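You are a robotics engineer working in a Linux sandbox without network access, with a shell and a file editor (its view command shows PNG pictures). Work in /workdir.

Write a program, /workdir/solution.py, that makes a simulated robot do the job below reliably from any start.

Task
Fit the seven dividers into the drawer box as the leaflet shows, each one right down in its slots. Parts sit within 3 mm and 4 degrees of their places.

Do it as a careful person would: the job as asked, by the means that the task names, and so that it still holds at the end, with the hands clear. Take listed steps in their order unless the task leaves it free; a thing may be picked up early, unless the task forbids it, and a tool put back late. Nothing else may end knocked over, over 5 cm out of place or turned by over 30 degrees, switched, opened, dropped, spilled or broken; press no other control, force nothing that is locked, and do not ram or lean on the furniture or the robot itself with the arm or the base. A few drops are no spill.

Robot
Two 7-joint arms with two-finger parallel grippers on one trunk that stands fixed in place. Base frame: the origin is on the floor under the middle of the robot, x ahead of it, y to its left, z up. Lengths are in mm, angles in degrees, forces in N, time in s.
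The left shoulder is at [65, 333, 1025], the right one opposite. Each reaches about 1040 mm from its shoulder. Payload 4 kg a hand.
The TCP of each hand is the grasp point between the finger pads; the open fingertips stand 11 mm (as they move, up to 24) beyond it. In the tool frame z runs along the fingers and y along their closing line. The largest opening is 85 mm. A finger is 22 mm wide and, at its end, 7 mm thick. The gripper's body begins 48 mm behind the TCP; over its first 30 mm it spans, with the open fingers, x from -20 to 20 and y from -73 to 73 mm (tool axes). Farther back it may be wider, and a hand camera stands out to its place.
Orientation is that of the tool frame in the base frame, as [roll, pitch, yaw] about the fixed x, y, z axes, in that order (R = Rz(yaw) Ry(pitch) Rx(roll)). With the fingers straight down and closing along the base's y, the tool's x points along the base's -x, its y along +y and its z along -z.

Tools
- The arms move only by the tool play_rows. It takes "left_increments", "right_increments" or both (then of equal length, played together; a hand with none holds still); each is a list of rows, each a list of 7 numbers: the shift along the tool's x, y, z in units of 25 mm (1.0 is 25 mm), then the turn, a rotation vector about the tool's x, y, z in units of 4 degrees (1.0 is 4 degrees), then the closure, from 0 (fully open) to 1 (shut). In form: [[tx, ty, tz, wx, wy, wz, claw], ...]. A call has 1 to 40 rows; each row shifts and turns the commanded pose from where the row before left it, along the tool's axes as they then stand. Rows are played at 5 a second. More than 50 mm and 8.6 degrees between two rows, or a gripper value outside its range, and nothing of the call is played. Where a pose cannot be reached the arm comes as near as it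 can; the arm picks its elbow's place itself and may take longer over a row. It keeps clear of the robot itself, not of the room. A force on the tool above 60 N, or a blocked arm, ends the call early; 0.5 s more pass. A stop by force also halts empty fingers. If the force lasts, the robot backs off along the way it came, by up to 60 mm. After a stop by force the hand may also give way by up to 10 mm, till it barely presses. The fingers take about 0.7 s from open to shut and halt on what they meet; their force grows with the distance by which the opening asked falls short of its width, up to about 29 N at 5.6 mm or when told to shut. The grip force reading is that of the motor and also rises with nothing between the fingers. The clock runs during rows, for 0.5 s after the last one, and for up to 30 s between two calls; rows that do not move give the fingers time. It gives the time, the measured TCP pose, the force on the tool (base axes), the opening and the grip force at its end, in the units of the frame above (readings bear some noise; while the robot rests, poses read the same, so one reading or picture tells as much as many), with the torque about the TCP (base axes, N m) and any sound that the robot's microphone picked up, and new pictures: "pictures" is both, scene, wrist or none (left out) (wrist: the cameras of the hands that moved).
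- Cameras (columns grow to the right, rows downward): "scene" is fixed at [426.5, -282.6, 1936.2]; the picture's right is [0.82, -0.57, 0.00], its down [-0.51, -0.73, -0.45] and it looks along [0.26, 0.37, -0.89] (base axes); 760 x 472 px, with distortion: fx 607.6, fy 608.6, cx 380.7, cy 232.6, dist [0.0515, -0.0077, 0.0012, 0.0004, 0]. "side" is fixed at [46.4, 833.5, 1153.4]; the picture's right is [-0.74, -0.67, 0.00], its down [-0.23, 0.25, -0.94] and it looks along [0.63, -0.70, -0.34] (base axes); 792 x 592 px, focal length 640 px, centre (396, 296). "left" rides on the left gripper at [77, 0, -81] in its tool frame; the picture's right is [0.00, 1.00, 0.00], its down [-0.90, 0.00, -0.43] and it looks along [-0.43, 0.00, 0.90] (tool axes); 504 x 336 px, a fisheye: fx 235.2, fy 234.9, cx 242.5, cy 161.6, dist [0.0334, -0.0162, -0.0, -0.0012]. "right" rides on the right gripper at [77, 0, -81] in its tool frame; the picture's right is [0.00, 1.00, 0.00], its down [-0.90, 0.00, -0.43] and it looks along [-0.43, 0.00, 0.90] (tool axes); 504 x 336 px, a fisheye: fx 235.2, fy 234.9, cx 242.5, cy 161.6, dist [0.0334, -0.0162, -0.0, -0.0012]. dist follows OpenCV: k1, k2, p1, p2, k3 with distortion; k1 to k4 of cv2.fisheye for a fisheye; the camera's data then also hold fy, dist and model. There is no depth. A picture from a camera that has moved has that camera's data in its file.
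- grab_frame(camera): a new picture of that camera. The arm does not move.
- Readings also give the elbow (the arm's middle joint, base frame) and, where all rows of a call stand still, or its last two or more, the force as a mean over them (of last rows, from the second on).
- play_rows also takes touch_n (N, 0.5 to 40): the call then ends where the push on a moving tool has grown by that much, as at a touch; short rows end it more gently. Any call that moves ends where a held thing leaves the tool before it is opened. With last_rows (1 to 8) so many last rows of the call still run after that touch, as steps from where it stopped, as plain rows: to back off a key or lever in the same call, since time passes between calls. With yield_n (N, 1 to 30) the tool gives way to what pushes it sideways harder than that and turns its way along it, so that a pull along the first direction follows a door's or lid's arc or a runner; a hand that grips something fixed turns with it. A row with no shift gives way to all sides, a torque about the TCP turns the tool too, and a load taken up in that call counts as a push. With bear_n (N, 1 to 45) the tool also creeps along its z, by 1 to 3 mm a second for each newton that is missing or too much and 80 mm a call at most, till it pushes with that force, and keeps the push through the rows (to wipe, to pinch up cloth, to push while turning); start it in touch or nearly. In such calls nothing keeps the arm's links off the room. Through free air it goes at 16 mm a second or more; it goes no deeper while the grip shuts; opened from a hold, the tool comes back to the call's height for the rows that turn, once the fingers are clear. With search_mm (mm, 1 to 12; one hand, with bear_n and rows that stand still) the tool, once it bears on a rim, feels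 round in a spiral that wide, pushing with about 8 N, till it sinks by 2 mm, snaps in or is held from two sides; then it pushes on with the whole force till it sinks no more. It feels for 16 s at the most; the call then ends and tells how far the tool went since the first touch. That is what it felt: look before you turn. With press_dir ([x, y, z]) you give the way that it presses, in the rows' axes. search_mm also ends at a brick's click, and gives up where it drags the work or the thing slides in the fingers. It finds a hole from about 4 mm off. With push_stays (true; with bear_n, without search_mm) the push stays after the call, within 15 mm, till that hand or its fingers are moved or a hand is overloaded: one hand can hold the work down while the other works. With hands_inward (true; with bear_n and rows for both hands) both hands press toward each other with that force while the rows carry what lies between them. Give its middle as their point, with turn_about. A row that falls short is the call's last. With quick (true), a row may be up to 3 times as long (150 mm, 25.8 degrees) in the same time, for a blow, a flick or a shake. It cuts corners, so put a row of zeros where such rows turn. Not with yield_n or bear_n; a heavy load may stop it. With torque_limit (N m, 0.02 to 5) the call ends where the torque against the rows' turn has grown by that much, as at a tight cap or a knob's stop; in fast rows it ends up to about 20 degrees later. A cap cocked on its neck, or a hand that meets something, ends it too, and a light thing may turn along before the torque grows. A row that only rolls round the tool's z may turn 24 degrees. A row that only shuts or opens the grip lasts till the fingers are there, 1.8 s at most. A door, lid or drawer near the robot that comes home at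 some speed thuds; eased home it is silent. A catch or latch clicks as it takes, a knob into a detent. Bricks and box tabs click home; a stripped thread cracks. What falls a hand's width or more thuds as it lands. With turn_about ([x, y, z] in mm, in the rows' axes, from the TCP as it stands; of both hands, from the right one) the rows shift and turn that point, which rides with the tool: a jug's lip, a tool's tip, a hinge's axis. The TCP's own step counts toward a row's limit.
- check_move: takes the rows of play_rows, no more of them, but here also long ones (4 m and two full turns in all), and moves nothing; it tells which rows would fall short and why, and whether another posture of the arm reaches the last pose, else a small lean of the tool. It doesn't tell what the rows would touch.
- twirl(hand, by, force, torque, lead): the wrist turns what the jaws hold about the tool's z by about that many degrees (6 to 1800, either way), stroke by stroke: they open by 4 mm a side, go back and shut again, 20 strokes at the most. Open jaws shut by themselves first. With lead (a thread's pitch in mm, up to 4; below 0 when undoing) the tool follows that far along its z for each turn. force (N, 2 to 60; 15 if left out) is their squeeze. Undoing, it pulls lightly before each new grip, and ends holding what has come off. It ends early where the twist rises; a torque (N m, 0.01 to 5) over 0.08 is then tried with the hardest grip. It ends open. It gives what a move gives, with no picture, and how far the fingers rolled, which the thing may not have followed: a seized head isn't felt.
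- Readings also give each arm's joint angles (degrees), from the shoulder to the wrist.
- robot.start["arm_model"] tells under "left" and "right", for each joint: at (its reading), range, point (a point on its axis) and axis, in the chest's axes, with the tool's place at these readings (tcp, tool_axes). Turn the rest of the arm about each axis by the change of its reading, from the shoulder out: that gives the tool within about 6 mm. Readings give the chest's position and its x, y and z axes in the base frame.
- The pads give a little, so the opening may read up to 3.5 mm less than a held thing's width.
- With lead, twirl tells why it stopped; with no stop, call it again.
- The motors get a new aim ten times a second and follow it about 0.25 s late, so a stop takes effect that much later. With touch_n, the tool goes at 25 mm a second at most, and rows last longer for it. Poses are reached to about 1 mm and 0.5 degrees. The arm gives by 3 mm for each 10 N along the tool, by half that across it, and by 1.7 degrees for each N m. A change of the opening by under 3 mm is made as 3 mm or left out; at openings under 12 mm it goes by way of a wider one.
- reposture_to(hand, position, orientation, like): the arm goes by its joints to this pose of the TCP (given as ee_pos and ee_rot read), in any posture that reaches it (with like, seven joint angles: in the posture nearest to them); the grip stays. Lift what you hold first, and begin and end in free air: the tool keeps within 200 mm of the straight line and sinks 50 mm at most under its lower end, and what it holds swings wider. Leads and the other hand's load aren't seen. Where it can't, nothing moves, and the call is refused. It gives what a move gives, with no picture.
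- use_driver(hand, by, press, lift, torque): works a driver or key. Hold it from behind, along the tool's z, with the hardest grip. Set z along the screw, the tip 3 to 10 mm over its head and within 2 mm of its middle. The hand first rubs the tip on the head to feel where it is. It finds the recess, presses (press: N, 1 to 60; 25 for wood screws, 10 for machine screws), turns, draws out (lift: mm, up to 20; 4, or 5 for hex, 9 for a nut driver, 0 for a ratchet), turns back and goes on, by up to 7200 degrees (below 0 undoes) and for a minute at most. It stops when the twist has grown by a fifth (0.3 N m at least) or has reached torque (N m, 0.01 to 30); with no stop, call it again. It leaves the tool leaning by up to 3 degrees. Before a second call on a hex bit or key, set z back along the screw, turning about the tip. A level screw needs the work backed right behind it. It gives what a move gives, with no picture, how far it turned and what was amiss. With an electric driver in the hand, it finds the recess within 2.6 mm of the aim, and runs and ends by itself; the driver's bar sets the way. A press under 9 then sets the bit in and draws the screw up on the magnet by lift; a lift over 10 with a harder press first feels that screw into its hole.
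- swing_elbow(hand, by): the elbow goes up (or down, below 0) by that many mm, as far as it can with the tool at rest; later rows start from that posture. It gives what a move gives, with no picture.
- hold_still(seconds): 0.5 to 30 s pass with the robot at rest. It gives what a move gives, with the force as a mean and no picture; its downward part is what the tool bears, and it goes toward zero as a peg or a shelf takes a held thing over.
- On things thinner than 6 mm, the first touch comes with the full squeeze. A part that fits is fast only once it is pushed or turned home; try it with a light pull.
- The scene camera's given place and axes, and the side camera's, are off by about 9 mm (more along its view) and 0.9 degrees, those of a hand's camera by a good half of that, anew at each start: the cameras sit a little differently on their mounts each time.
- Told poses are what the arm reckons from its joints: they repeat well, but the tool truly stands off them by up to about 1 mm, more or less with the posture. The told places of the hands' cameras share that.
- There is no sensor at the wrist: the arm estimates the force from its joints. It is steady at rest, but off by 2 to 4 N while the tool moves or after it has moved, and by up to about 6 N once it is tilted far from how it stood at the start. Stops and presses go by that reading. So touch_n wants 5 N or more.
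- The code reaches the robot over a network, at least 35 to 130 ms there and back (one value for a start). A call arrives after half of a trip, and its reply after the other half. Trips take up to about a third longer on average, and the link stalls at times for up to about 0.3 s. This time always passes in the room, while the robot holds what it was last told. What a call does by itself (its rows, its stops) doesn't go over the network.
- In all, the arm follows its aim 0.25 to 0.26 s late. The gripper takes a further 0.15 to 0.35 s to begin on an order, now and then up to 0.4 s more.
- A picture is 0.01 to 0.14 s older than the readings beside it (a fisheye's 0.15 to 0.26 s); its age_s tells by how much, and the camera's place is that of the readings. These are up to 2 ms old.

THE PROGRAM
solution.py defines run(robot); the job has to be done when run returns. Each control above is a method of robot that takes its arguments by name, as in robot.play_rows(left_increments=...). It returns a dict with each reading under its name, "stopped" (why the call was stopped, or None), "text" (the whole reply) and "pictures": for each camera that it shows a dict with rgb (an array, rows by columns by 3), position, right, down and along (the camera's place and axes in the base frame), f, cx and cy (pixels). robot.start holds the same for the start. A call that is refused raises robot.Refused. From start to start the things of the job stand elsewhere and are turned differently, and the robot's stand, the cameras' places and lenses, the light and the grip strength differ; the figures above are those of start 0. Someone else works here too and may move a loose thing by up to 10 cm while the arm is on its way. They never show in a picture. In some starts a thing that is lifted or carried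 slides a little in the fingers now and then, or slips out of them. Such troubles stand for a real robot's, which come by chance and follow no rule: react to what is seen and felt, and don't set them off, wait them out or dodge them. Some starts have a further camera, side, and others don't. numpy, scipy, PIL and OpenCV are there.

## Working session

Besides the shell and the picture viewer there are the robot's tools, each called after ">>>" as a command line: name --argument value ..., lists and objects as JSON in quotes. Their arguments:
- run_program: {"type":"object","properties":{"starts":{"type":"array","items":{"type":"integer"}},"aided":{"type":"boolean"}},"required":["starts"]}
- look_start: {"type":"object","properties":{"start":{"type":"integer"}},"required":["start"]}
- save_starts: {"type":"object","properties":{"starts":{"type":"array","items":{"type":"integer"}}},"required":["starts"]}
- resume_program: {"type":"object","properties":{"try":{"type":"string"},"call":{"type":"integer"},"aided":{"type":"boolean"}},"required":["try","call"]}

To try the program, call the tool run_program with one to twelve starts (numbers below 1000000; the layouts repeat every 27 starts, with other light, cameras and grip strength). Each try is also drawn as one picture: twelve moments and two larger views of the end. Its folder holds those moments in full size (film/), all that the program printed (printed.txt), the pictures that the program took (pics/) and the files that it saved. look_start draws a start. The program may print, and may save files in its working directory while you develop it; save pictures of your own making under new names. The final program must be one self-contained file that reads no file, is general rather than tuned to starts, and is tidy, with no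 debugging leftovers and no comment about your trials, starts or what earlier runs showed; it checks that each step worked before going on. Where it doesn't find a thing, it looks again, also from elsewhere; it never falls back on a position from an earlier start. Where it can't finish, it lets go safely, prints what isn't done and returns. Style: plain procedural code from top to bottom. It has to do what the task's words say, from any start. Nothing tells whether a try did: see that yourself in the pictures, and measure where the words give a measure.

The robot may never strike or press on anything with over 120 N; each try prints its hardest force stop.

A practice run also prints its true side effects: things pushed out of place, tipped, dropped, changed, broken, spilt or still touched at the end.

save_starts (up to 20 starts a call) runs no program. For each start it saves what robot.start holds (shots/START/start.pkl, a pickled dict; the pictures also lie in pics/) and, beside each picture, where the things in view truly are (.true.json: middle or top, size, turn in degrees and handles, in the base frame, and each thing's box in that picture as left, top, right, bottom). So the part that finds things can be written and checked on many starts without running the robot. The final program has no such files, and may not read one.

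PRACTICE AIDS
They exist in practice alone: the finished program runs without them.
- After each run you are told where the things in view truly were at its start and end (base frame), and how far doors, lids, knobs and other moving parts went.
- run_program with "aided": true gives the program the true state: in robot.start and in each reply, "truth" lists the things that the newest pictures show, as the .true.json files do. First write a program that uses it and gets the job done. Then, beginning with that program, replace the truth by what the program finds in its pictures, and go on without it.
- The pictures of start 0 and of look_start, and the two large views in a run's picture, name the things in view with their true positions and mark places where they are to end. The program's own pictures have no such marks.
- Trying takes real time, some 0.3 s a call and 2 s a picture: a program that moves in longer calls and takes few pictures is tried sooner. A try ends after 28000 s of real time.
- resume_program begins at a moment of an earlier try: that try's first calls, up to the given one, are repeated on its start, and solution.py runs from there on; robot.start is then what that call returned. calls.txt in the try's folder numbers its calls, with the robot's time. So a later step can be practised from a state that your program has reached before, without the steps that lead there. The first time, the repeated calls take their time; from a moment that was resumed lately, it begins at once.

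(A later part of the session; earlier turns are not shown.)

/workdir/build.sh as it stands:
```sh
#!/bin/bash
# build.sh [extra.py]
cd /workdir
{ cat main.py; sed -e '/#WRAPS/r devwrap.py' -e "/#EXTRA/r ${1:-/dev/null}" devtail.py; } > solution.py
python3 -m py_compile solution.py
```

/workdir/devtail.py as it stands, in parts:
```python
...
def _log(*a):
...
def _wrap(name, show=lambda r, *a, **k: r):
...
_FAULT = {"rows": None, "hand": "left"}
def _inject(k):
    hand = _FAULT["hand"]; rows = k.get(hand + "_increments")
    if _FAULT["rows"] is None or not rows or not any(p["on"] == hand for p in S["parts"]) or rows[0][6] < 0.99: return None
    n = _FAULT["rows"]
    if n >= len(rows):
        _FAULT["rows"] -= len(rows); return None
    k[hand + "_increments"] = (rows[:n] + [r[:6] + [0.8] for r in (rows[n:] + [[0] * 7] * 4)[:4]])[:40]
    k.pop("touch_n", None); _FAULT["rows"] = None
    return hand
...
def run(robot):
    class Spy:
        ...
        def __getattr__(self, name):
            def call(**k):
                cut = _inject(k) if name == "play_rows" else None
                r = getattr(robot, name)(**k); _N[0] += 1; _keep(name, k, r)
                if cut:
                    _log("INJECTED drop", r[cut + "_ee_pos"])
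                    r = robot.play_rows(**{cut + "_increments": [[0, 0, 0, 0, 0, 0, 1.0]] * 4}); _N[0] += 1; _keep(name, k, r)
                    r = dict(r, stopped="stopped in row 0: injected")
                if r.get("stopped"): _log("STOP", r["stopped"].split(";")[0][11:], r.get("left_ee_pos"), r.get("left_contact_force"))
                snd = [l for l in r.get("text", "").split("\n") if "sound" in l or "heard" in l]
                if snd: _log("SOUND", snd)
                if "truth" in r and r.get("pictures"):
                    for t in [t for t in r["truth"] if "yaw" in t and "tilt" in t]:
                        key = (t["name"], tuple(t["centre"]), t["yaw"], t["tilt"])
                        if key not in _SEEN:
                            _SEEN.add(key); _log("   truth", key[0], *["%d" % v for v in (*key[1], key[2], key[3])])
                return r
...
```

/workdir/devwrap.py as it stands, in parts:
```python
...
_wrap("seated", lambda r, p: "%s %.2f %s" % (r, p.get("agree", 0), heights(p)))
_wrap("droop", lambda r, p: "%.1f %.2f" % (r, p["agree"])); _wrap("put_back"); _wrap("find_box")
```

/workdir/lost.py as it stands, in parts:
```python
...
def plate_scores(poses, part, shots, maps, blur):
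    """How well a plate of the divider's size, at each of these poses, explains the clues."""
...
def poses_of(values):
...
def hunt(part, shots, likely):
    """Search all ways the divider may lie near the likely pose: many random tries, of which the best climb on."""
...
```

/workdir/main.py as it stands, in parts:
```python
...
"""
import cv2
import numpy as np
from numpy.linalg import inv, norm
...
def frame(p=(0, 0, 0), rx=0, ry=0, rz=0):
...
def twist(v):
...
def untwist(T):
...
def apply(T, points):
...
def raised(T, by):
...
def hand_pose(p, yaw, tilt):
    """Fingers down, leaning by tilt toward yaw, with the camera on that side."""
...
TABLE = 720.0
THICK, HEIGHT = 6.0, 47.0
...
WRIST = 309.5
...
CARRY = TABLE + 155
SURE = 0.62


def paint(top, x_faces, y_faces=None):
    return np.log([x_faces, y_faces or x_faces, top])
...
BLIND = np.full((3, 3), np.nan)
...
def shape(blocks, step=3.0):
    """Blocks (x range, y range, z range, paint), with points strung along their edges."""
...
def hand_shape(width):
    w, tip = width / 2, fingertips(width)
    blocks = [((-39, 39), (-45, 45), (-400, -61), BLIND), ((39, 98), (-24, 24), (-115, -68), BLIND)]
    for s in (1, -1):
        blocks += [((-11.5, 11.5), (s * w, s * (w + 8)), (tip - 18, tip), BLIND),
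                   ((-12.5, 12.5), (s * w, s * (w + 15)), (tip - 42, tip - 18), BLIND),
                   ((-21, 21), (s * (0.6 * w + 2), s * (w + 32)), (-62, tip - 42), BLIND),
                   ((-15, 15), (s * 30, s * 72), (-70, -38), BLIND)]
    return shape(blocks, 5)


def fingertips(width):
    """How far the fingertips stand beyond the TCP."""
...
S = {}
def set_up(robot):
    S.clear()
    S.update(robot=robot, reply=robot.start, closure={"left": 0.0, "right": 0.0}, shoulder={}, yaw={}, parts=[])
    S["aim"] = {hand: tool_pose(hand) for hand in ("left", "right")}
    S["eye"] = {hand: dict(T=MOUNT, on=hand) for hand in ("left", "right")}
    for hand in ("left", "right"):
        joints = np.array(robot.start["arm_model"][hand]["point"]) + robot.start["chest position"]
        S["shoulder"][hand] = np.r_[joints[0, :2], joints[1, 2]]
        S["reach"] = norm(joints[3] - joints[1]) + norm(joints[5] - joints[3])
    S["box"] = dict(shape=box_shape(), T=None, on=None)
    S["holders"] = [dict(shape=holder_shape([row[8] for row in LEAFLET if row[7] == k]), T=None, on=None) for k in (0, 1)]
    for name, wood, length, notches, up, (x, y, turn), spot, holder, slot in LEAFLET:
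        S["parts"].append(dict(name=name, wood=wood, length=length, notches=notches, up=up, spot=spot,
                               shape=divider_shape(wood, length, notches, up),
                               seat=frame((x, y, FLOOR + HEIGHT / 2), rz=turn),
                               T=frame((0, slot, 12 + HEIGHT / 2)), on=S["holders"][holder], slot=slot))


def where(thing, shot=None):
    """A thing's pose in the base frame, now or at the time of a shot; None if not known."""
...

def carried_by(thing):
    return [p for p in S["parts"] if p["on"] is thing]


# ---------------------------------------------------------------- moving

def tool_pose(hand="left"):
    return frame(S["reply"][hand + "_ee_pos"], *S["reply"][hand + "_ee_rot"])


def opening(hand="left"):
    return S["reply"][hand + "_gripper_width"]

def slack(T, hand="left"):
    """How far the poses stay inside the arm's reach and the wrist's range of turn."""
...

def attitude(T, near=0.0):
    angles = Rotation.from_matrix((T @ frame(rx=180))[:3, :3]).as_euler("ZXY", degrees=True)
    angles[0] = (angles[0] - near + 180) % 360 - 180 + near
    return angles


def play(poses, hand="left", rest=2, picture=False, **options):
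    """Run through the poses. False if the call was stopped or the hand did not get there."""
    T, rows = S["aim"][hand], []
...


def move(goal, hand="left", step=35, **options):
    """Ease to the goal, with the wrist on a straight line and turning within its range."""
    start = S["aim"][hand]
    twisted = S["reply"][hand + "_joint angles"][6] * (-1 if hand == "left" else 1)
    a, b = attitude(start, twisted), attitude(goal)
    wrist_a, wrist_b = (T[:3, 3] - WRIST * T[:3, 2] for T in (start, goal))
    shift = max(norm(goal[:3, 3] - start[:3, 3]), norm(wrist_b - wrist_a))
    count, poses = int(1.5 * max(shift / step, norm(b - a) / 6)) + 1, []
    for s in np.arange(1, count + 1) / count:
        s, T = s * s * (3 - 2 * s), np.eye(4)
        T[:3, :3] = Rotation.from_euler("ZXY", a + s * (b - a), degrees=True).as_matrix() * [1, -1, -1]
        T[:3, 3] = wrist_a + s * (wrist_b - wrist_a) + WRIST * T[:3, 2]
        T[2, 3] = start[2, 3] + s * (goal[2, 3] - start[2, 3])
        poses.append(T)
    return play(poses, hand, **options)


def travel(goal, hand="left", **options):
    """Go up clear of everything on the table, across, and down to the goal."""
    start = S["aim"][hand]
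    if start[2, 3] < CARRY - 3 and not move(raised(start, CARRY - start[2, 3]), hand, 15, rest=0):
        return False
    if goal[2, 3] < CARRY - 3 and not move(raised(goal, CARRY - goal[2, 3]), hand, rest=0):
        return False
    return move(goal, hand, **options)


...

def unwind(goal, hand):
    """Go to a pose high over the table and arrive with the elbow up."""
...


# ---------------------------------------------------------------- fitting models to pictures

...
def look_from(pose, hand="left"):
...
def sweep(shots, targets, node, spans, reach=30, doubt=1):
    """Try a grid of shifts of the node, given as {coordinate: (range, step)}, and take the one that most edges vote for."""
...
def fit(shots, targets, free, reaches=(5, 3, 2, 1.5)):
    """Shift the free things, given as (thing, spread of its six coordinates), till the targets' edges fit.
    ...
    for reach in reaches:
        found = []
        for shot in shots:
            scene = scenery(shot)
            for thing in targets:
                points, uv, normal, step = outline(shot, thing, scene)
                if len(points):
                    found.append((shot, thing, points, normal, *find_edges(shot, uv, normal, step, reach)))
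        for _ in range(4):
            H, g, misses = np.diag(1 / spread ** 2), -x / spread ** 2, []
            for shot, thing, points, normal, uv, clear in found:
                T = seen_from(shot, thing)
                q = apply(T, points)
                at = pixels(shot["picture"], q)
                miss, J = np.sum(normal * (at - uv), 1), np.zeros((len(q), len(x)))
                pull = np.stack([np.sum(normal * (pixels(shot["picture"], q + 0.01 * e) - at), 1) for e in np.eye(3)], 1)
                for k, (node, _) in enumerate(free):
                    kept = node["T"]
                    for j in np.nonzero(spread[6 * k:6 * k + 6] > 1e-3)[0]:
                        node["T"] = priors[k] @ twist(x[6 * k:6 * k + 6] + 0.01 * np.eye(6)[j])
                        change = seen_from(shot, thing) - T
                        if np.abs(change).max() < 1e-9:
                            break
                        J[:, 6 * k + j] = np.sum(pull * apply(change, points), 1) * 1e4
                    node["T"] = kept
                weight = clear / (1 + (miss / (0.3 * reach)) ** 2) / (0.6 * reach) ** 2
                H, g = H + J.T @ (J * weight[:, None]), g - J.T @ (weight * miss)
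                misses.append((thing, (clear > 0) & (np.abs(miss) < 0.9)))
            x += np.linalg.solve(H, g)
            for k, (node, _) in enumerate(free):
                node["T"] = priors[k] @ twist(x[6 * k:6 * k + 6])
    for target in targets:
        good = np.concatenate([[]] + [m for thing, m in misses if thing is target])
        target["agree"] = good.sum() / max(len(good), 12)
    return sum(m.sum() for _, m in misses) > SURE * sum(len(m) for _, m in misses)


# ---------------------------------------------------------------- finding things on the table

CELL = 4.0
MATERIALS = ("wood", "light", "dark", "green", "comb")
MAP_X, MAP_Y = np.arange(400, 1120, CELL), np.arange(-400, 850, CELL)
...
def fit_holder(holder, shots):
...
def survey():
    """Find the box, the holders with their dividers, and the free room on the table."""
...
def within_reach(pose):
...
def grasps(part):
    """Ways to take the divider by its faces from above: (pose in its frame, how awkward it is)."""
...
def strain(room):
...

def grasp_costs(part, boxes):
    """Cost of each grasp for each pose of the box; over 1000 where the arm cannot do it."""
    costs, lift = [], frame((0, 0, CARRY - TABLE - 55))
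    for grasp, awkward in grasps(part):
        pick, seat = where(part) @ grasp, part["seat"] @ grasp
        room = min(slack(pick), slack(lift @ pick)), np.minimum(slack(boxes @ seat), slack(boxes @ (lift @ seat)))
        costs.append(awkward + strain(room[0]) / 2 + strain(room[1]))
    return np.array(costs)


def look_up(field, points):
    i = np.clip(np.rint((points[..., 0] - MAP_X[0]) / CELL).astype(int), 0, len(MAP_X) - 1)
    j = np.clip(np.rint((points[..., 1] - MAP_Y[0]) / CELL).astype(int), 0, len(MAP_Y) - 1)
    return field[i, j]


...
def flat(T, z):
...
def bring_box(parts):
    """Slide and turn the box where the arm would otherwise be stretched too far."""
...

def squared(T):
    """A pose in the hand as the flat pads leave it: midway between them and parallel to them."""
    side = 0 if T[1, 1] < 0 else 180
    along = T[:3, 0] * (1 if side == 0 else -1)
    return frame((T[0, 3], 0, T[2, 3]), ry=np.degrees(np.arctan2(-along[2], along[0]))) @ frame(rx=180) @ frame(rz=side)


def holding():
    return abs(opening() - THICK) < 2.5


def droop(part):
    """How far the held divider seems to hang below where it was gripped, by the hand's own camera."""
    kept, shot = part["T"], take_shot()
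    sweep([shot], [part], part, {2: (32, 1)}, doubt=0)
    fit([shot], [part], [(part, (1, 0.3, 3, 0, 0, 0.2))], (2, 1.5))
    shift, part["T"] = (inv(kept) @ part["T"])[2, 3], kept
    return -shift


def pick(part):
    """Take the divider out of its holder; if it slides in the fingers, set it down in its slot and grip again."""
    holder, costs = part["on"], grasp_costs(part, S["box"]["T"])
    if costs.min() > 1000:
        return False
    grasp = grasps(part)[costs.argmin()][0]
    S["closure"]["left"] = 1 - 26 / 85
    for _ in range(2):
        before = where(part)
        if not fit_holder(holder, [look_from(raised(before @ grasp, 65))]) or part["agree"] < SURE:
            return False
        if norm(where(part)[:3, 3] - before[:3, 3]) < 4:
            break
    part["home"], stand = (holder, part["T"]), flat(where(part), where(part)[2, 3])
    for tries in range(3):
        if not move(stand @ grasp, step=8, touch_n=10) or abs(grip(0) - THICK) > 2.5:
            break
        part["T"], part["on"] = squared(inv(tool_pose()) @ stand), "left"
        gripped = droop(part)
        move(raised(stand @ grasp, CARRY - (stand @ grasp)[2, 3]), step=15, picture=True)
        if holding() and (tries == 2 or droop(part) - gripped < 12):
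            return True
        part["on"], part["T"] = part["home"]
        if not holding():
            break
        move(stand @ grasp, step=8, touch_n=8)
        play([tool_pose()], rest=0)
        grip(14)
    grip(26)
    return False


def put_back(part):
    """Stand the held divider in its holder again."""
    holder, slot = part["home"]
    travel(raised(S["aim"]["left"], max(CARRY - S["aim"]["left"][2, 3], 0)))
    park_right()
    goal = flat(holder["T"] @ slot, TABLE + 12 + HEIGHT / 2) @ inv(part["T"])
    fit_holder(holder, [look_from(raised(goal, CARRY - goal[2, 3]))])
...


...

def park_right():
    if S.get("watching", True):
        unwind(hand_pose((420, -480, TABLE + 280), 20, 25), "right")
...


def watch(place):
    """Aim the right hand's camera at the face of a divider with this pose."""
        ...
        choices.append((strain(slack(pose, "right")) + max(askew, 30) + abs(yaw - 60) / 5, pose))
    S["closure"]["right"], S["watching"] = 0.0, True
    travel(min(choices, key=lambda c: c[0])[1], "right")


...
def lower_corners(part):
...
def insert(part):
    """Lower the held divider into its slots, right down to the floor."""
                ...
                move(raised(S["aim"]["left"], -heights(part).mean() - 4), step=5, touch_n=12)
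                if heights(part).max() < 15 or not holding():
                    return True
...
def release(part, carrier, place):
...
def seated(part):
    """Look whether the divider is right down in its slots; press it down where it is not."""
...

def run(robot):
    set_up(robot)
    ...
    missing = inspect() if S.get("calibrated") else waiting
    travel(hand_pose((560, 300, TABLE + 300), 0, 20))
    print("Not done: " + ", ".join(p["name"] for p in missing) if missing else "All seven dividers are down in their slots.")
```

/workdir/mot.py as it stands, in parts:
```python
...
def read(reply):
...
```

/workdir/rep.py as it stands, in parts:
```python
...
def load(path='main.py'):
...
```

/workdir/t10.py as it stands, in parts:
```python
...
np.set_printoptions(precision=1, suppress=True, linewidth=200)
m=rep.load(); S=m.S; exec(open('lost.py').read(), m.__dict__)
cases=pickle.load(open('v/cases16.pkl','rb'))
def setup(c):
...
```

View /workdir/v/a.png

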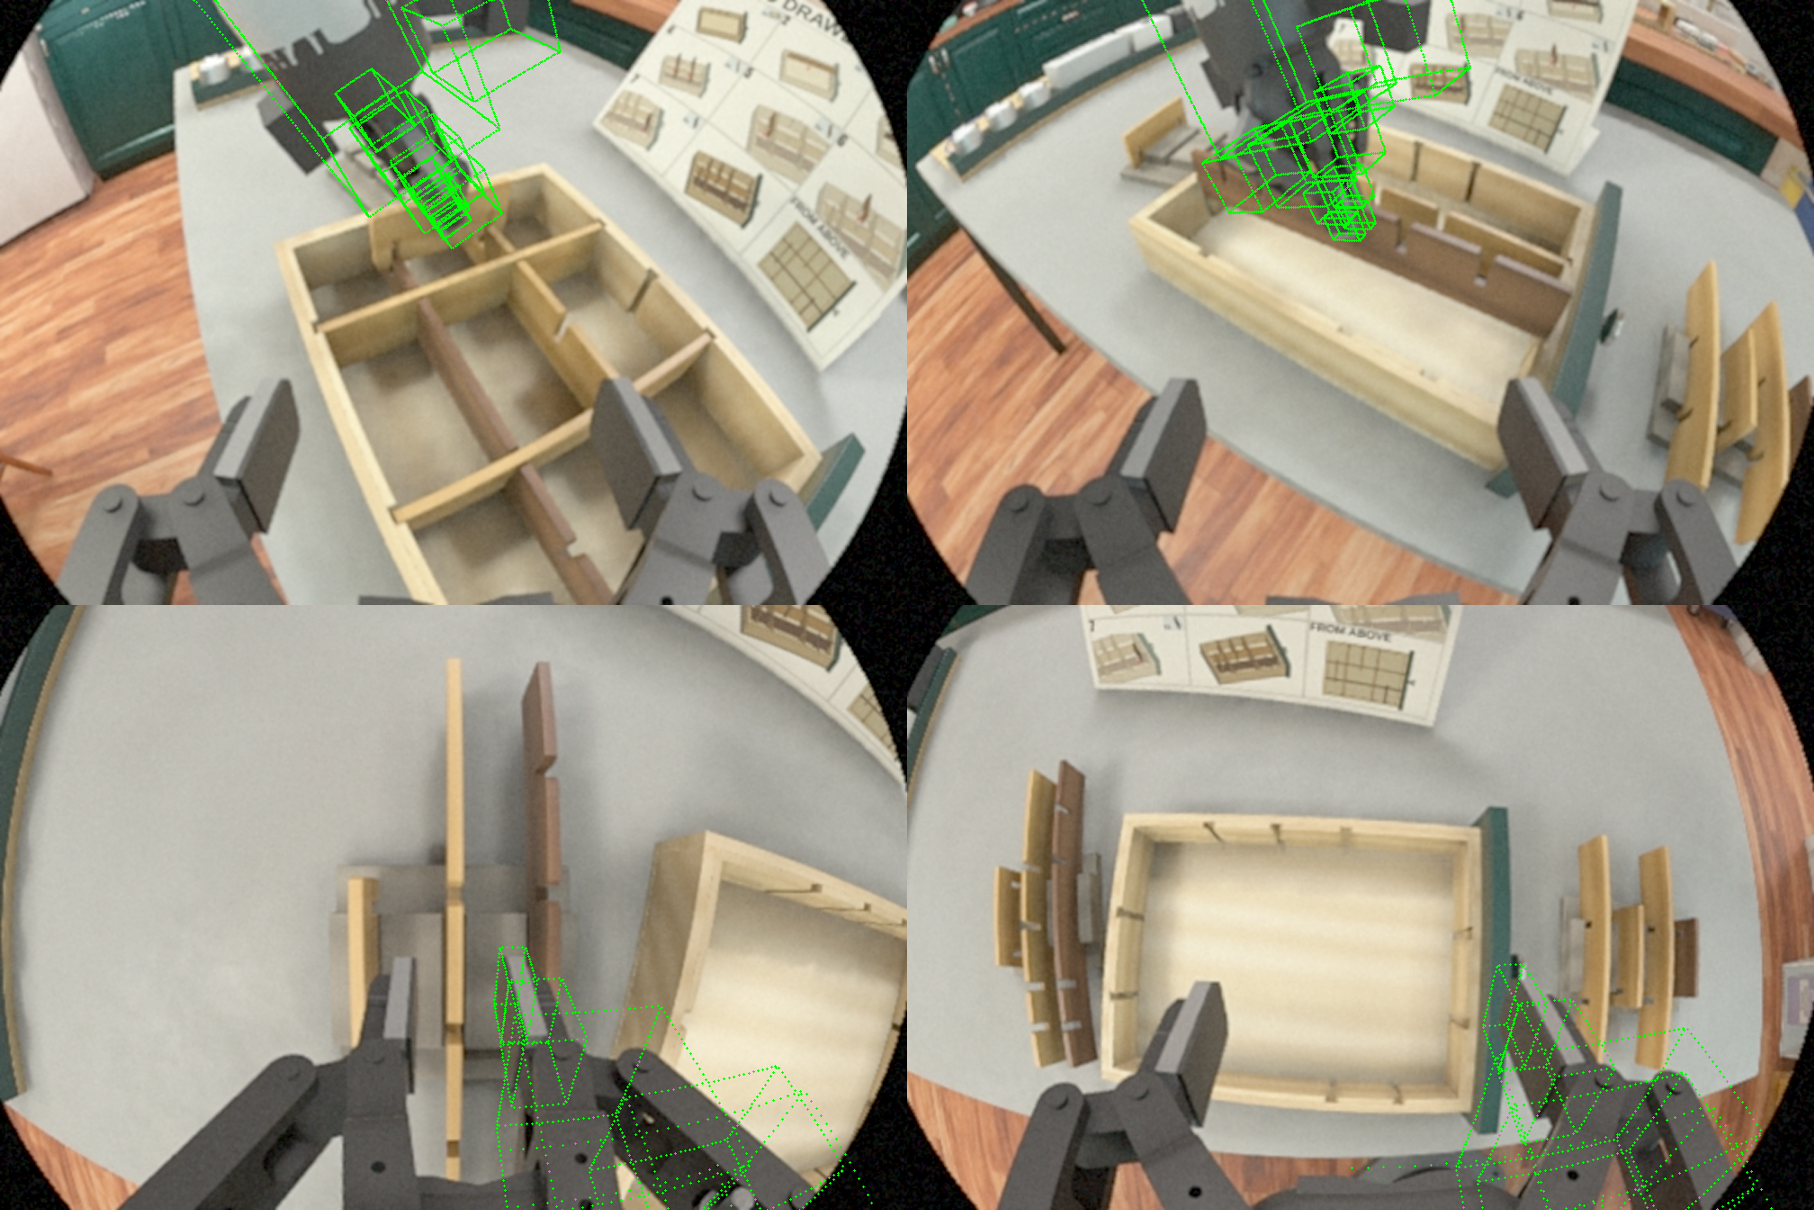

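```bash
cd /workdir
python3 - <<'E'
s=open('main.py').read()
def rep(a,b,n=1):
    global s
    assert s.count(a)>=1,(a,s.count(a))
    s=s.replace(a,b)
def between(a,b,new):
    global s
    i=s.index(a); j=s.index(b,i); s=s[:i]+new+s[j:]
rep("import cv2\n","from itertools import product\n\nimport cv2\n")
rep("((39, 98), (-24, 24), (-115, -68), BLIND)]","((-58, 98), (-24, 24), (-125, -68), BLIND)]")
# moving
between("def move(goal","def travel",'''def move(goal, hand="left", step=35, **options):
    """Ease to the goal: straight if it is a mere shift, else with the wrist on a line and turning within its range."""
    start = S["aim"][hand]
    change = untwist(inv(start) @ goal)
    if norm(change[3:]) < 5:
        return play([start @ twist(s * change) for s in eased(max(norm(change[:3]) / step, norm(change[3:]) / 3))], hand, **options)
    twisted = S["reply"][hand + "_joint angles"][6] * (-1 if hand == "left" else 1)
    a, b, poses = attitude(start, twisted), attitude(goal), []
    wrist_a, wrist_b = (T[:3, 3] - WRIST * T[:3, 2] for T in (start, goal))
    for s in eased(max(norm(change[:3]) / step, norm(wrist_b - wrist_a) / step, norm(b - a) / 6)):
        T = np.eye(4)
        T[:3, :3] = Rotation.from_euler("ZXY", a + s * (b - a), degrees=True).as_matrix() * [1, -1, -1]
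        T[:3, 3] = wrist_a + s * (wrist_b - wrist_a) + WRIST * T[:3, 2]
        T[2, 3] = start[2, 3] + s * (goal[2, 3] - start[2, 3])
        poses.append(T)
    return play(poses, hand, **options)


def eased(steps):
    s = np.linspace(0, 1, int(1.5 * steps) + 2)[1:]
    return s * s * (3 - 2 * s)


''')
between("def attitude","def play",'''def attitude(T, near=0.0):
    angles = Rotation.from_matrix((T @ frame(rx=180))[:3, :3]).as_euler("ZXY", degrees=True)
    angles[0] = (angles[0] - near + 180) % 360 - 180 + near
    return angles


''')
between("def unwind","# ---------------------------------------------------------------- fitting models",'''def reposture(goal, hand):
    """Go by the joints to a pose high over the table and arrive with the elbow up."""
    angles = Rotation.from_matrix(goal[:3, :3]).as_euler("xyz", degrees=True)
    like = [0, 30, 0, 90, 0, 40, 0]
    try:
        S["reply"] = S["robot"].reposture_to(hand=hand, position=goal[:3, 3].tolist(), orientation=angles.tolist(), like=like)
    except S["robot"].Refused:
        return False
    S["aim"][hand] = tool_pose(hand)
    return not S["reply"]["stopped"]


def ready_pose(hand):
    return hand_pose((600, SIDE[hand] * 300, TABLE + 320), 0, 20)


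def park_right():
    if S.get("right in use", True):
        parked = hand_pose((420, -480, TABLE + 280), 20, 25)
        travel(parked, "right")
        reposture(parked, "right")
        S["right in use"] = False


''')
between("def park_right():\n    if S.get(\"watching\"","def watch","")
rep('S["watching"] = 0.0, True','S["right in use"] = 0.0, True')
rep('SURE = 0.62\n','SURE = 0.62\nSIDE = {"left": 1, "right": -1}\nOTHER = {"left": "right", "right": "left"}\n')
rep('S["reply"][hand + "_joint angles"][6] * (-1 if hand == "left" else 1)','-SIDE[hand] * S["reply"][hand + "_joint angles"][6]')
between("def grasp_costs","def look_up",'''def grasp_costs(part, boxes):
    """Cost of each grasp for each pose of the box; over 1000 where the arm cannot do it."""
    costs, lift = [], frame((0, 0, CARRY - TABLE - 55))
    for grasp, awkward in grasps(part):
        seat = part["seat"] @ grasp
        cost = awkward + strain(np.minimum(slack(boxes @ seat), slack(boxes @ (lift @ seat))))
        if in_holder(part):
            cost = cost + strain(min(slack(where(part) @ grasp), slack(lift @ where(part) @ grasp))) / 2
        costs.append(cost)
    return np.array(costs)


''')
rep('''def carried_by(thing):
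    return [p for p in S["parts"] if p["on"] is thing]
''','''def carried_by(thing):
    return [p for p in S["parts"] if p["on"] is thing]


def in_holder(part):
    return any(part["on"] is holder for holder in S["holders"])


def lose(part):
    """Forget where the divider is, but for a hint where to look."""
    part["last seen"], part["T"], part["on"] = where(part), None, None
''')
between("def squared","def droop",'''def squared(T):
    """A pose in the hand as the flat pads leave it: midway between them and parallel to them."""
    axis = T[:3, np.abs(T[1, :3]).argmax()]
    T = twist(np.r_[0, 0, 0, np.degrees(np.cross(axis * np.sign(axis[1]), (0, 1, 0)))]) @ T
    T[1, 3] = 0
    return T


def holding(part):
    width = THICK if abs(part["T"][1, 1]) > 0.7 else HEIGHT
    return -3 < opening(part["on"]) - width < 2.5


def take(part, pose, hand):
    """Shut the fingers on the divider, which is at this pose."""
    grip(0, hand)
    held = dict(T=squared(inv(tool_pose(hand)) @ pose), on=hand)
    if holding(held):
        part.update(held)
    return holding(held)


''')
between("def pick(part)","def put_back",'''def pick(part):
    """Take the divider out of its holder; if it slides in the fingers, set it down in its slot and grip again."""
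    holder, costs = part["on"], grasp_costs(part, S["box"]["T"])
    if costs.min() > 500:
        return False
    grasp = grasps(part)[costs.argmin()][0]
    S["closure"]["left"] = 1 - 26 / 85
    for _ in range(2):
        before = where(part)
        if not fit_holder(holder, [look_from(raised(before @ grasp, 65))]):
            return False
        if norm(where(part)[:3, 3] - before[:3, 3]) < 4:
            break
    stand = flat(where(part), where(part)[2, 3])
    for tries in range(3 if part["agree"] > 0.45 else 0):
        if not move(stand @ grasp, step=8, touch_n=10) or not take(part, stand, "left"):
            break
        gripped = droop(part)
        move(raised(stand @ grasp, CARRY - (stand @ grasp)[2, 3]), step=15, picture=True)
        if not holding(part):
            break
        if tries == 2 or droop(part) - gripped < 12:
            return True
        move(stand @ grasp, step=8, touch_n=8)
        play([tool_pose()], rest=0)
        grip(14)
    lose(part)
    grip(26)
    return False


''')
rep('''    holder, slot = part["home"]
''','''    holder, slot = part["holder"], frame((0, part["slot"], 12 + HEIGHT / 2))
''')
rep('on=S["holders"][holder], slot=slot))','on=S["holders"][holder], holder=S["holders"][holder], slot=slot))')
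rep("if not holding():\n            return False\n        if sight","if not holding(part):\n            return False\n        if sight")
rep("or not holding():","or not holding(part):")
lost=open('lost.py').read()
lost=lost[:lost.index("    found = []")]+'''    found = []
    for pose, flip in product([*poses_of(values), S["box"]["T"] @ part["seat"]], ((0, 0, 0), (180, 0, 0), (0, 180, 0), (0, 0, 180))):
        part["T"] = pose @ frame((0, 0, 0), *flip)
        if norm(untwist(inv(likely) @ part["T"])[3:]) < 145:
            sweep(shots, [part], part, {0: (12, 1.5), 1: (8, 1), 2: (3, 1), 3: (18, 3)}, doubt=0)
            fit(shots, [part], [(part, (3, 2, 2, 4, 2, 2))], (3, 2, 1.5))
            found.append((part["agree"] ** 4 * plate_scores(part["T"][None], part, shots, maps, 1.3)[0], part["agree"], part["T"]))
    score, part["agree"], part["T"] = max(found, key=lambda f: f[0])
    return score > 40 and part["agree"] > 0.7


def locate(part):
    """Look for the lost divider from all round: where it was last seen, on its way there, and farther out."""
    last, home = part["last seen"], part["holder"]["T"][:3, 3]
    places = [last[:3, 3], (last[:3, 3] + home) / 2, home] + [last[:3, 3] + d for d in ((-90, 0, 0), (90, 0, 0), (0, 130, 0), (0, -130, 0))]
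    S["closure"]["left"] = 0.0
    for place in places:
        for _ in range(2):
            views = [hand_pose(apply(frame((*place[:2], TABLE), rz=yaw), (-back, 0, 175)), yaw, tilt)
                     for yaw, back, tilt in ((-75, 115, 35), (0, 115, 35), (0, 10, 10), (75, 115, 35))]
            part["T"], shots = None, [look_from(within_reach(view)) for view in views]
            fit(shots, [S["box"]] + S["holders"], [(t, (2, 2, 0.1, 0, 0, 1)) for t in [S["box"]] + S["holders"]])
            sure = hunt(part, shots, frame((*(place - last[:3, 3])[:2], 0)) @ last)
            if sure and norm(part["T"][:2, 3] - place[:2]) < 40:
                return True
            place = part["T"][:3, 3]
    part["T"] = None
    return False


# ---------------------------------------------------------------- getting a fallen divider back into the left hand

def holds(part):
    """All ways to take the divider by its faces or its edges: (pose in its frame, width, how awkward it is)."""
    h, ways = part["length"] / 2, []
    for s, yaw, tilt in product((1, -1), (0, 180), range(-45, 46, 15)):
        for side, out, half, width in ((frame(rx=90 - 90 * s), HEIGHT / 2, h, THICK), (frame(ry=90 * s), h, HEIGHT / 2, THICK),
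                                       (frame(rx=90 * s), THICK / 2, h, HEIGHT)):
            depths = ((28, 0), (17, 2)) if width == THICK else ((12, 1), (4.7, 3 + abs(tilt) / 10))
            for x, (depth, weak) in product(np.linspace(12 - half, half - 12, int(half / 9) + 1), depths):
                tip = (x, 0, out - depth + 11 * abs(np.sin(np.radians(tilt))))
                pose = side @ hand_pose(tip, yaw, tilt) @ frame((0, 0, -fingertips(width)))
                notched = any(abs(apply(side, tip)[0] - n) < 12 for n in part["notches"])
                ways.append((pose, width, weak + notched + abs(tilt) / 30 + abs(apply(side, tip)[0]) / 40))
    return ways


def gap(points, things):
    """Distance from the points to the nearest of the things, given as (shape, pose); below 0 inside."""
    least = np.inf
    for form, T in things:
        q = apply(inv(T), points)[:, None]
        least = min(least, np.maximum(form["limits"][..., 0] - q, q - form["limits"][..., 1]).max(2).min(initial=np.inf))
    return least


def tight(room, wanted):
    return max(wanted - room, 0) ** 2 / wanted + 100 * (room < wanted / 2 - 3)


def left_grasps(part):
    """The grasps with which the left hand can fit the divider, as holds."""
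    ways = [(grasp, THICK, cost) for (grasp, _), cost in zip(grasps(part), grasp_costs(part, S["box"]["T"]))]
    return sorted(ways, key=lambda way: way[2])


def pick_up(part):
    """Take the fallen divider with the hand and hold that fit best, and lift it clear. True if that hold will do to fit it."""
    table = shape([((0, 2000), (-2000, 2000), (0, TABLE), BLIND)], 1000)
    things = [(table, np.eye(4))] + [(t["shape"], where(t)) for t in [S["box"]] + S["holders"] + S["parts"] if t is not part and where(t) is not None]
    body, ready, choices = apply(part["T"], part["shape"]["points"]), left_grasps(part), []
    lift = TABLE + 100 - body[:, 2].min()
    fingers = {w: np.vstack([hand_shape(w)["points"], hand_shape(w + 14)["points"]]) for w in (THICK, HEIGHT)}
    for hand, ways, extra in (("left", ready, 0), ("right", holds(part), 6), ("left", holds(part), 9)):
        for hold, width, awkward in ways:
            pose = part["T"] @ hold
            room = min(slack(pose, hand), slack(raised(pose, lift), hand))
            if pose[2, 2] < -0.45 and room > 12:
                points = apply(pose, fingers[width])
                points = points[points[:, 2] < TABLE + 130]
                cost = extra + awkward + strain(room) / 3 + tight(gap(points, things), 4) + 10 * (look_up(S["clutter"], points).min() < -20)
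                if hand == "right":
                    cost += 5 * (hands_gap(hold, width, ready[0][0]) < 8)
                choices.append((cost, hand, pose, width, extra == 0))
    cost, hand, pose, width, final = min(choices, key=lambda c: c[0], default=(np.inf,) * 5)
    if cost > 100:
        return False
    if hand == "right":
        travel(ready_pose("left"))
        S["right in use"] = True
    S["closure"][hand] = 1 - (width + 14) / 85
    ways = [np.array([x, y, 1]) for x, y in product((0, -0.7, 0.7), repeat=2)]
    way = max(ways, key=lambda d: sum(min(gap(body + s * d, things), 0) for s in (8, 16, 24, 32)) - 2 * norm(d))
    if travel(pose @ frame((0, 0, -45)), hand):
        move(pose, hand, step=5, touch_n=9)
        if norm(tool_pose(hand)[:3, 3] - pose[:3, 3]) < 4 and take(part, part["T"], hand):
            move(frame(32 * way) @ S["aim"][hand], hand, step=6, rest=0, touch_n=15)
            move(raised(S["aim"][hand], max(lift - 32, 0)), hand, step=15, rest=0)
            travel(ready_pose(hand), hand)
            return final
    grip(width + 14, hand)
    move(S["aim"][hand] @ frame((0, 0, -45)), hand, step=10)
    return False


def hands_gap(hold, width, other):
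    """The room between a hand with this hold and one that takes the divider by its faces with the other."""
    a, b = hand_shape(width + 14), hand_shape(24)
    return min(gap(apply(hold, a["points"]), [(b, other)]), gap(apply(other, b["points"]), [(a, hold)]))


def meeting(poses):
    """A place for the divider between the two arms, given the poses of both hands in its frame."""
    half = np.arccos(np.clip(poses["left"][:3, 2] @ poses["right"][:3, 2], -1, 1)) / 2
    wanted = [np.cos(half) * np.array([0.5, 0, -0.866]) - np.sin(half) * np.array([0, SIDE[hand], 0]) for hand in SIDE]
    place = np.eye(4)
    place[:3, :3] = Rotation.align_vectors(wanted + [(0.866, 0, 0.5)] * 2, [poses[hand][:3, k] for k in (2, 0) for hand in SIDE], (1, 1, 0.1, 0.1))[0].as_matrix()
    place[:3, 3] = (630, 0, TABLE + 320) - place[:3, :3] @ (poses["left"][:3, 3] + poses["right"][:3, 3]) / 2
    return place


def hand_over(part):
    """Pass the divider to the other hand. True if the left one now has it the right way."""
    giver, held, ready, choices = part["on"], inv(part["T"]), left_grasps(part), []
    taker, width = OTHER[giver], opening(giver)
    for ways, extra in ((holds(part), 20), (ready if taker == "left" else [], 0)):
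        for hold, across, awkward in ways:
            if across == THICK and hold[:3, 2] @ held[:3, 2] < 0.55:
                place = meeting({giver: held, taker: hold})
                cost = extra + awkward + tight(hands_gap(held, width, hold), 18) - (place @ hold)[:3, 0] @ (0.866, 0, 0.5)
                if taker == "right":
                    cost += tight(hands_gap(hold, THICK, ready[0][0]), 18) / 2 + 10 * (hold[:3, 2] @ ready[0][0][:3, 2] > 0.5)
                choices.append((cost, hold, place, extra == 0))
    _, hold, place, final = min(choices, key=lambda c: c[0])
    back, S["right in use"] = frame((0, 0, -70)), True
    apart = {hand: frame((0, 170 * SIDE[hand], 0)) @ place @ pose @ back for hand, pose in ((taker, hold), (giver, held))}
    grip(30, taker)
    if all(reposture(pose, hand) for hand, pose in apart.items()) and move(place @ held, giver) and holding(part):
        if move(where(part) @ hold @ back, taker, rest=0) and move(where(part) @ hold, taker, step=8, touch_n=12):
            take(part, where(part), taker)
        empty = OTHER[part["on"]]
        grip(opening(empty) + 16, empty)
        move(S["aim"][empty] @ back, empty, step=12, rest=0)
        for hand in (empty, part["on"]):
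            move(apart[hand], hand)
    return final and part["on"] == "left"


def retrieve(part):
    """Find the fallen divider and get it into the left hand, unless it has fallen into its place."""
    if not locate(part):
        return False
    if norm(apply(inv(S["box"]["T"] @ part["seat"]) @ part["T"], lower_corners(part)) - lower_corners(part), axis=1).max() < 3:
        part["on"], part["T"] = S["box"], part["seat"]
        return True
    right_way = pick_up(part)
    for _ in range(4):
        if not right_way and part["on"] and holding(part):
            right_way = hand_over(part)
    if part["on"] and not holding(part) or not part["on"]:
        lose(part)
    for hand in ("right", "left"):
        if tool_pose(hand)[2, 3] < TABLE + 250:
            travel(ready_pose(hand), hand)
        elif hand == "left" or S["right in use"]:
            reposture(ready_pose(hand), hand)
    park_right()
    return right_way and part["on"] == "left"


'''
between("def run(robot)","    park_right()\n    missing",lost+'''# ---------------------------------------------------------------- the job

def run(robot):
    set_up(robot)
    park_right()
    travel(ready_pose("left"))
    reposture(ready_pose("left"), "left")
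    waiting, known, setbacks = list(S["parts"]), False, 0
    while waiting and setbacks < 12:
        part = waiting[0]
        park_right()
        if not known and not survey():
            break
        if in_holder(part):
            known = bring_box(waiting) and (pick(part) or not in_holder(part))
        else:
            known = True
            retrieve(part)
        if part["on"] == "left" and insert(part):
            release(part, S["box"], part["seat"])
            known = seated(part)
        elif part["on"] == "left" and holding(part):
            put_back(part)
            known = False
        elif part["on"] in ("left", "right"):
            lose(part)
        if part["on"] is S["box"]:
            waiting.remove(part)
        else:
            setbacks += 1
''')
rep("travel(hand_pose((560, 300, TABLE + 300), 0, 20))",'travel(ready_pose("left"))')
open('main.py','w').write(s)
E
cat > t14.py <<'E'
# offline: locate + grasp choice on the recorded drops
import rep, pickle, numpy as np, time, sys, re, os
from multiprocessing import Pool
np.set_printoptions(precision=1, suppress=True, linewidth=200)
m=rep.load(); S=m.S
import t10; t10.m=m; t10.S=S
cases=t10.cases
class Done(Exception): pass
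def one(k):
    c=cases[k]; t0=time.time()
    part,shots,likely=t10.setup(c)
    for p in S['parts']:
        if p['T'] is None and p is not part and p['name'] in pre: p['T']=pre[p['name']]
    f='v/pose%d.npy'%k
    if os.path.exists(f): part['T']=np.load(f); ok=None
    else:
        ok=m.hunt(part,shots,likely); np.save(f,part['T'])
    T=pre[c['name']]=part['T']; tr=min(c['truth'],key=lambda t:np.linalg.norm(t[0]-T[:3,3])); err=np.linalg.norm(tr[0]-T[:3,3])
    S['clutter']=np.full((len(m.MAP_X),len(m.MAP_Y)),100.); out={}
    def travel(goal,hand='left',**kw):
        if goal[2,3]<m.TABLE+300:
            out.update(sys._getframe(1).f_locals); raise Done
    m.travel=travel
    try: m.pick_up(part); txt='NO GRASP'
    except Done:
        hold=m.inv(T)@out['pose']; txt='%s w%d final %s cost %.1f att %s hold %s way %s'%(out['hand'],out['width'],out['final'],out['cost'],m.attitude(out['pose']),hold[:3,3],out['way'])
        if not out['final']:
            part['T'],part['on']=m.inv(hold),out['hand']; S['reply']=dict(S['reply'],**{out['hand']+'_gripper_width':out['width']})
            def grip(*a,**k): out.clear(); out.update(sys._getframe(1).f_locals); raise Done
            m.grip=grip
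            for _ in range(4):
                try: m.hand_over(part)
                except Done:
                    txt+='\n      -> %s final %s cost %.1f gap %.0f at %s z %s | giver z %s x %s taker x %s'%(out['taker'],out['final'],out['_'],m.hands_gap(out['held'],out['width'],out['hold']),out['hold'][:3,3],out['hold'][:3,2],(out['place']@out['held'])[:3,2],(out['place']@out['held'])[:3,0],(out['place']@out['hold'])[:3,0])
                    part['T'],part['on']=m.inv(out['hold']),out['taker']; S['reply'][out['taker']+'_gripper_width']=6
                    if out['final']: break
    return '%2d %-11s %s err %4.1f %s %.0fs'%(k,c['name'][:11],ok,err,txt,time.time()-t0)
def group(ks):
    global pre; pre={}
    return [one(k) for k in ks]
if __name__=='__main__':
    gs={}
    for k,c in enumerate(cases): gs.setdefault(c['d'],[]).append(k)
    with Pool(2) as p:
        for r in p.imap(group,list(gs.values())): print('\n'.join(r),flush=True)
E
sed -i "s/; exec(open('lost.py').read(), m.__dict__)//" t10.py; OMP_NUM_THREADS=1 python3 t14.py
```

```text
 0 first cross True err  0.7 left w6 final True cost 0.0 att [-14.7   0.  -26. ] hold [-12.1  -0.   21.6] way [0 0 1] 17s
 1 second cros True err  2.8 left w6 final True cost 0.0 att [-17.   -0.2 -24.9] hold [-12.1   0.   21.6] way [0 0 1] 18s
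 2 bridge divi True err  1.6 left w6 final False cost 16.0 att [-16.8  -2.1  -0. ] hold [-8.1 -0.  31. ] way [0 0 1]
      -> right final False cost 22.3 gap 26 at [ 52.7  -0.  -22.2] z [-0.5  0.   0.9] | giver z [-0.1 -1.  -0.2] x [ 0.4 -0.3  0.9] taker x [0.4 0.3 0.9]
      -> left final True cost -0.9 gap 17 at [-4.6  0.  21.6] z [ 0.4 -0.  -0.9] | giver z [-0.  1. -0.] x [0.9 0.  0.5] taker x [ 0.9 -0.   0.5] 21s
 3 light short True err  1.1 left w6 final True cost 0.0 att [ -1.8  -0.5 -25.5] hold [-0.6 -0.  21.6] way [0 0 1] 15s
 4 dark short  True err  1.1 left w47 final False cost 14.1 att [1.5 0.4 3.7] hold [ 45.2 -14.    0. ] way [0 0 1]
      -> right final False cost 21.6 gap 30 at [-40.7  -0.  -23.7] z [0.9 0.  0.5] | giver z [ 0.2 -0.9 -0.4] x [ 0.9  0.3 -0.2] taker x [0.5 0.2 0.8]
      -> left final True cost 1.6 gap 13 at [-9.5  0.  22.2] z [ 0.5 -0.  -0.9] | giver z [ 0.4  0.7 -0.6] x [ 0.4 -0.7 -0.6] taker x [ 0.4  0.7 -0.6] 23s
 5 dark long d True err  0.5 left w47 final False cost 11.5 att [ 2.3  0.3 -0.2] hold [-58.7 -12.5  -0. ] way [0 0 1]
      -> right final False cost 20.5 gap 34 at [ 58.7  -0.  -20. ] z [0. 0. 1.] | giver z [ 0.4 -0.7 -0.6] x [ 0.9 -0.   0.5] taker x [ 0.9 -0.   0.5]
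      -> left final True cost -0.9 gap 24 at [-4.6  0.  21.6] z [ 0.4 -0.  -0.9] | giver z [0.2 1.  0. ] x [ 1.  -0.2  0.1] taker x [1.  0.2 0.1] 37s
 6 first cross True err  1.2 right w47 final False cost 10.1 att [  9.    0.8 -15.2] hold [-108.1   14.7    0. ] way [0 0 1]
      -> left final True cost 1.9 gap 15 at [-11.3   0.   21. ] z [ 0.3 -0.  -0.9] | giver z [ 0.4  0.7 -0.6] x [-0.7 -0.3 -0.7] taker x [-0.7  0.2 -0.7] 24s
 7 second cros True err  1.1 left w6 final True cost 0.0 att [  8.7  -0.2 -25.1] hold [-12.1  -0.   21.6] way [0 0 1] 19s
 8 bridge divi True err  1.1 left w6 final True cost 0.0 att [-10.2  -0.  -24.6] hold [-4.6 -0.  21.6] way [0 0 1] 13s
 9 light short True err  0.4 left w6 final True cost 6.5 att [-22.9   0.6 -61.8] hold [ 2.1  0.  19.8] way [0 0 1] 17s
10 dark short  True err  1.3 left w6 final True cost 0.5 att [ -7.4  -0.4 -25.9] hold [-8.6 -0.  21.6] way [0 0 1] 14s
11 light short True err  0.9 left w6 final True cost 0.0 att [  0.6  -0.3 -24.8] hold [-0.6  0.  21.6] way [0 0 1] 16s
12 dark short  True err  1.7 left w6 final True cost 1.0 att [  0.7  -0.5 -14.9] hold [-6.8 -0.  20.4] way [0 0 1] 15s
13 light short True err  2.4 left w6 final True cost 0.0 att [  7.7  -0.  -24.7] hold [-0.6  0.  21.6] way [0 0 1] 21s
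14 dark short  True err  2.1 left w6 final True cost 1.0 att [-20.3   0.3 -30.1] hold [-9.5  0.  22.2] way [0 0 1] 13s
15 second cros True err  1.2 left w6 final True cost 0.0 att [ -8.   -0.3 -24.7] hold [-12.1   0.   21.6] way [0 0 1] 17s
16 bridge divi True err  0.3 left w6 final True cost 0.0 att [  2.3  -0.2 -25.1] hold [-4.6  0.  21.6] way [0 0 1] 15s
17 light short True err  0.4 left w6 final True cost 0.0 att [ -5.5  -0.3 -24.7] hold [-0.6 -0.  21.6] way [0 0 1] 15s
18 first cross True err  0.8 left w47 final False cost 10.0 att [-8.8 -0.6 -0.1] hold [  0.  -12.5  -0. ] way [0 0 1]
      -> right final False cost 20.8 gap 17 at [ 57.6  -0.  -22. ] z [-0.3  0.   1. ] | giver z [ 0.4 -0.7 -0.6] x [ 0.8 -0.2  0.6] taker x [0.9 0.  0.5]
      -> left final True cost -1.0 gap 26 at [-12.1   0.   21.6] z [ 0.4 -0.  -0.9] | giver z [0.1 1.  0. ] x [ 0.9 -0.1  0.4] taker x [0.9 0.1 0.4] 35s
19 second cros True err  1.7 left w6 final True cost 0.5 att [ -1.1  -0.3 -29.5] hold [-13.    0.   22.2] way [0 0 1] 16s
20 bridge divi True err  0.4 left w6 final True cost 0.0 att [  0.6   0.1 -24.5] hold [-4.6  0.  21.6] way [0 0 1] 13s
21 second cros True err  1.9 NO GRASP 20s
22 bridge divi True err  1.1 left w6 final True cost 0.0 att [ -0.3   0.1 -24.9] hold [-4.6 -0.  21.6] way [0 0 1] 13s
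23 light short True err  1.2 left w6 final True cost 0.4 att [ -1.6   8.2 -25. ] hold [-0.6  0.  21.6] way [0 0 1] 14s
24 dark long d True err  1.6 left w6 final True cost 0.3 att [  0.6   0.3 -25.1] hold [-4.6 -0.  21.6] way [0 0 1] 17s
25 first cross True err  1.7 left w6 final False cost 11.4 att [ -0.5  -0.2 -20.7] hold [85.4  0.  20. ] way [-0.7  0.   1. ]
      -> right final False cost 20.7 gap 84 at [-68.3  -0.  -20. ] z [0. 0. 1.] | giver z [ 0. -1. -0.] x [0.9 0.  0.5] taker x [0.9 0.  0.5]
      -> left final True cost -0.9 gap 25 at [-12.1   0.   21.6] z [ 0.4 -0.  -0.9] | giver z [0.2 1.  0. ] x [ 1.  -0.2  0.1] taker x [1.  0.2 0.1] 25s
26 second cros True err  1.7 left w6 final True cost 0.0 att [ -0.    0.  -24.1] hold [-12.1   0.   21.6] way [0 0 1] 17s/workdir/main.py:1266: UserWarning: Optimal rotation is not uniquely or poorly defined for the given sets of vectors.
  place[:3, :3] = Rotation.align_vectors(wanted + [(0.866, 0, 0.5)] * 2, [poses[hand][:3, k] for k in (2, 0) for hand in SIDE], (1, 1, 0.1, 0.1))[0].as_matrix()
/workdir/main.py:1266: UserWarning: Optimal rotation is not uniquely or poorly defined for the given sets of vectors.
  place[:3, :3] = Rotation.align_vectors(wanted + [(0.866, 0, 0.5)] * 2, [poses[hand][:3, k] for k in (2, 0) for hand in SIDE], (1, 1, 0.1, 0.1))[0].as_matrix()
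```

```bash
cd /workdir && python3 - <<'E'
s=open('devwrap.py').read()
s=s.replace('_wrap("droop"','''_wrap("hunt", lambda r, p, *a: "%s %.2f %s %s" % (r, p["agree"], p["T"][:3, 3], Rotation.from_matrix(p["T"][:3, :3]).as_euler("xyz", degrees=True)))
def _held(r, p): return "%s on %s width %.1f/%.1f J %s %s" % (r, p["on"] if not isinstance(p["on"], dict) else "thing", opening(), opening("right"), np.round(S["reply"]["left_joint angles"]), np.round(S["reply"]["right_joint angles"]))
_wrap("pick_up", _held); _wrap("hand_over", _held); _wrap("retrieve"); _wrap("locate")
_wrap("take", lambda r, p, T, h: "%s %s %.1f %s %s" % (r, h, opening(h), (inv(T) @ tool_pose(h))[:3, 3], S["reply"][h + "_contact_force"]))
_wrap("reposture", lambda r, g, h: "%s %s %s" % (r, h, np.round(S["reply"][h + "_joint angles"])))
_wrap("droop"''')
open('devwrap.py','w').write(s)
s=open('devtail.py').read()
s=s.replace('r.get("left_ee_pos"), r.get("left_contact_force"))','*[(r.get(h + "_ee_pos"), r.get(h + "_contact_force")) for h in ("left", "right") if h + "_increments" in k or k.get("hand") == h])')
s=s.replace('''    k.pop("touch_n", None)''','''    for r in k[hand + "_increments"][n + 1:n + 4]: r[1] += _FAULT.get("push", 0) / 25
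    k.pop("touch_n", None)''')
open('devtail.py','w').write(s)
E
cat > x_drop.py <<'E'
_pick0 = pick; _ARMED = set()
def pick(part):
    st = S["robot"].start; n = S["parts"].index(part) if False else [p["name"] for p in S["parts"]].index(part["name"])
    rng = np.random.default_rng(int(abs(st["left_ee_pos"][0] * 10 + st["right_ee_pos"][1] * 1000)) + n + 100)
    if n not in _ARMED and rng.random() < 0.45:
        _FAULT["rows"], _FAULT["push"] = int(rng.integers(9, 25)), rng.choice([0, -6, 6]); _log("ARMED", part["name"], _FAULT)
    _ARMED.add(n)
    return _pick0(part)
E
./build.sh x_drop.py
```

```text
(no output)
```

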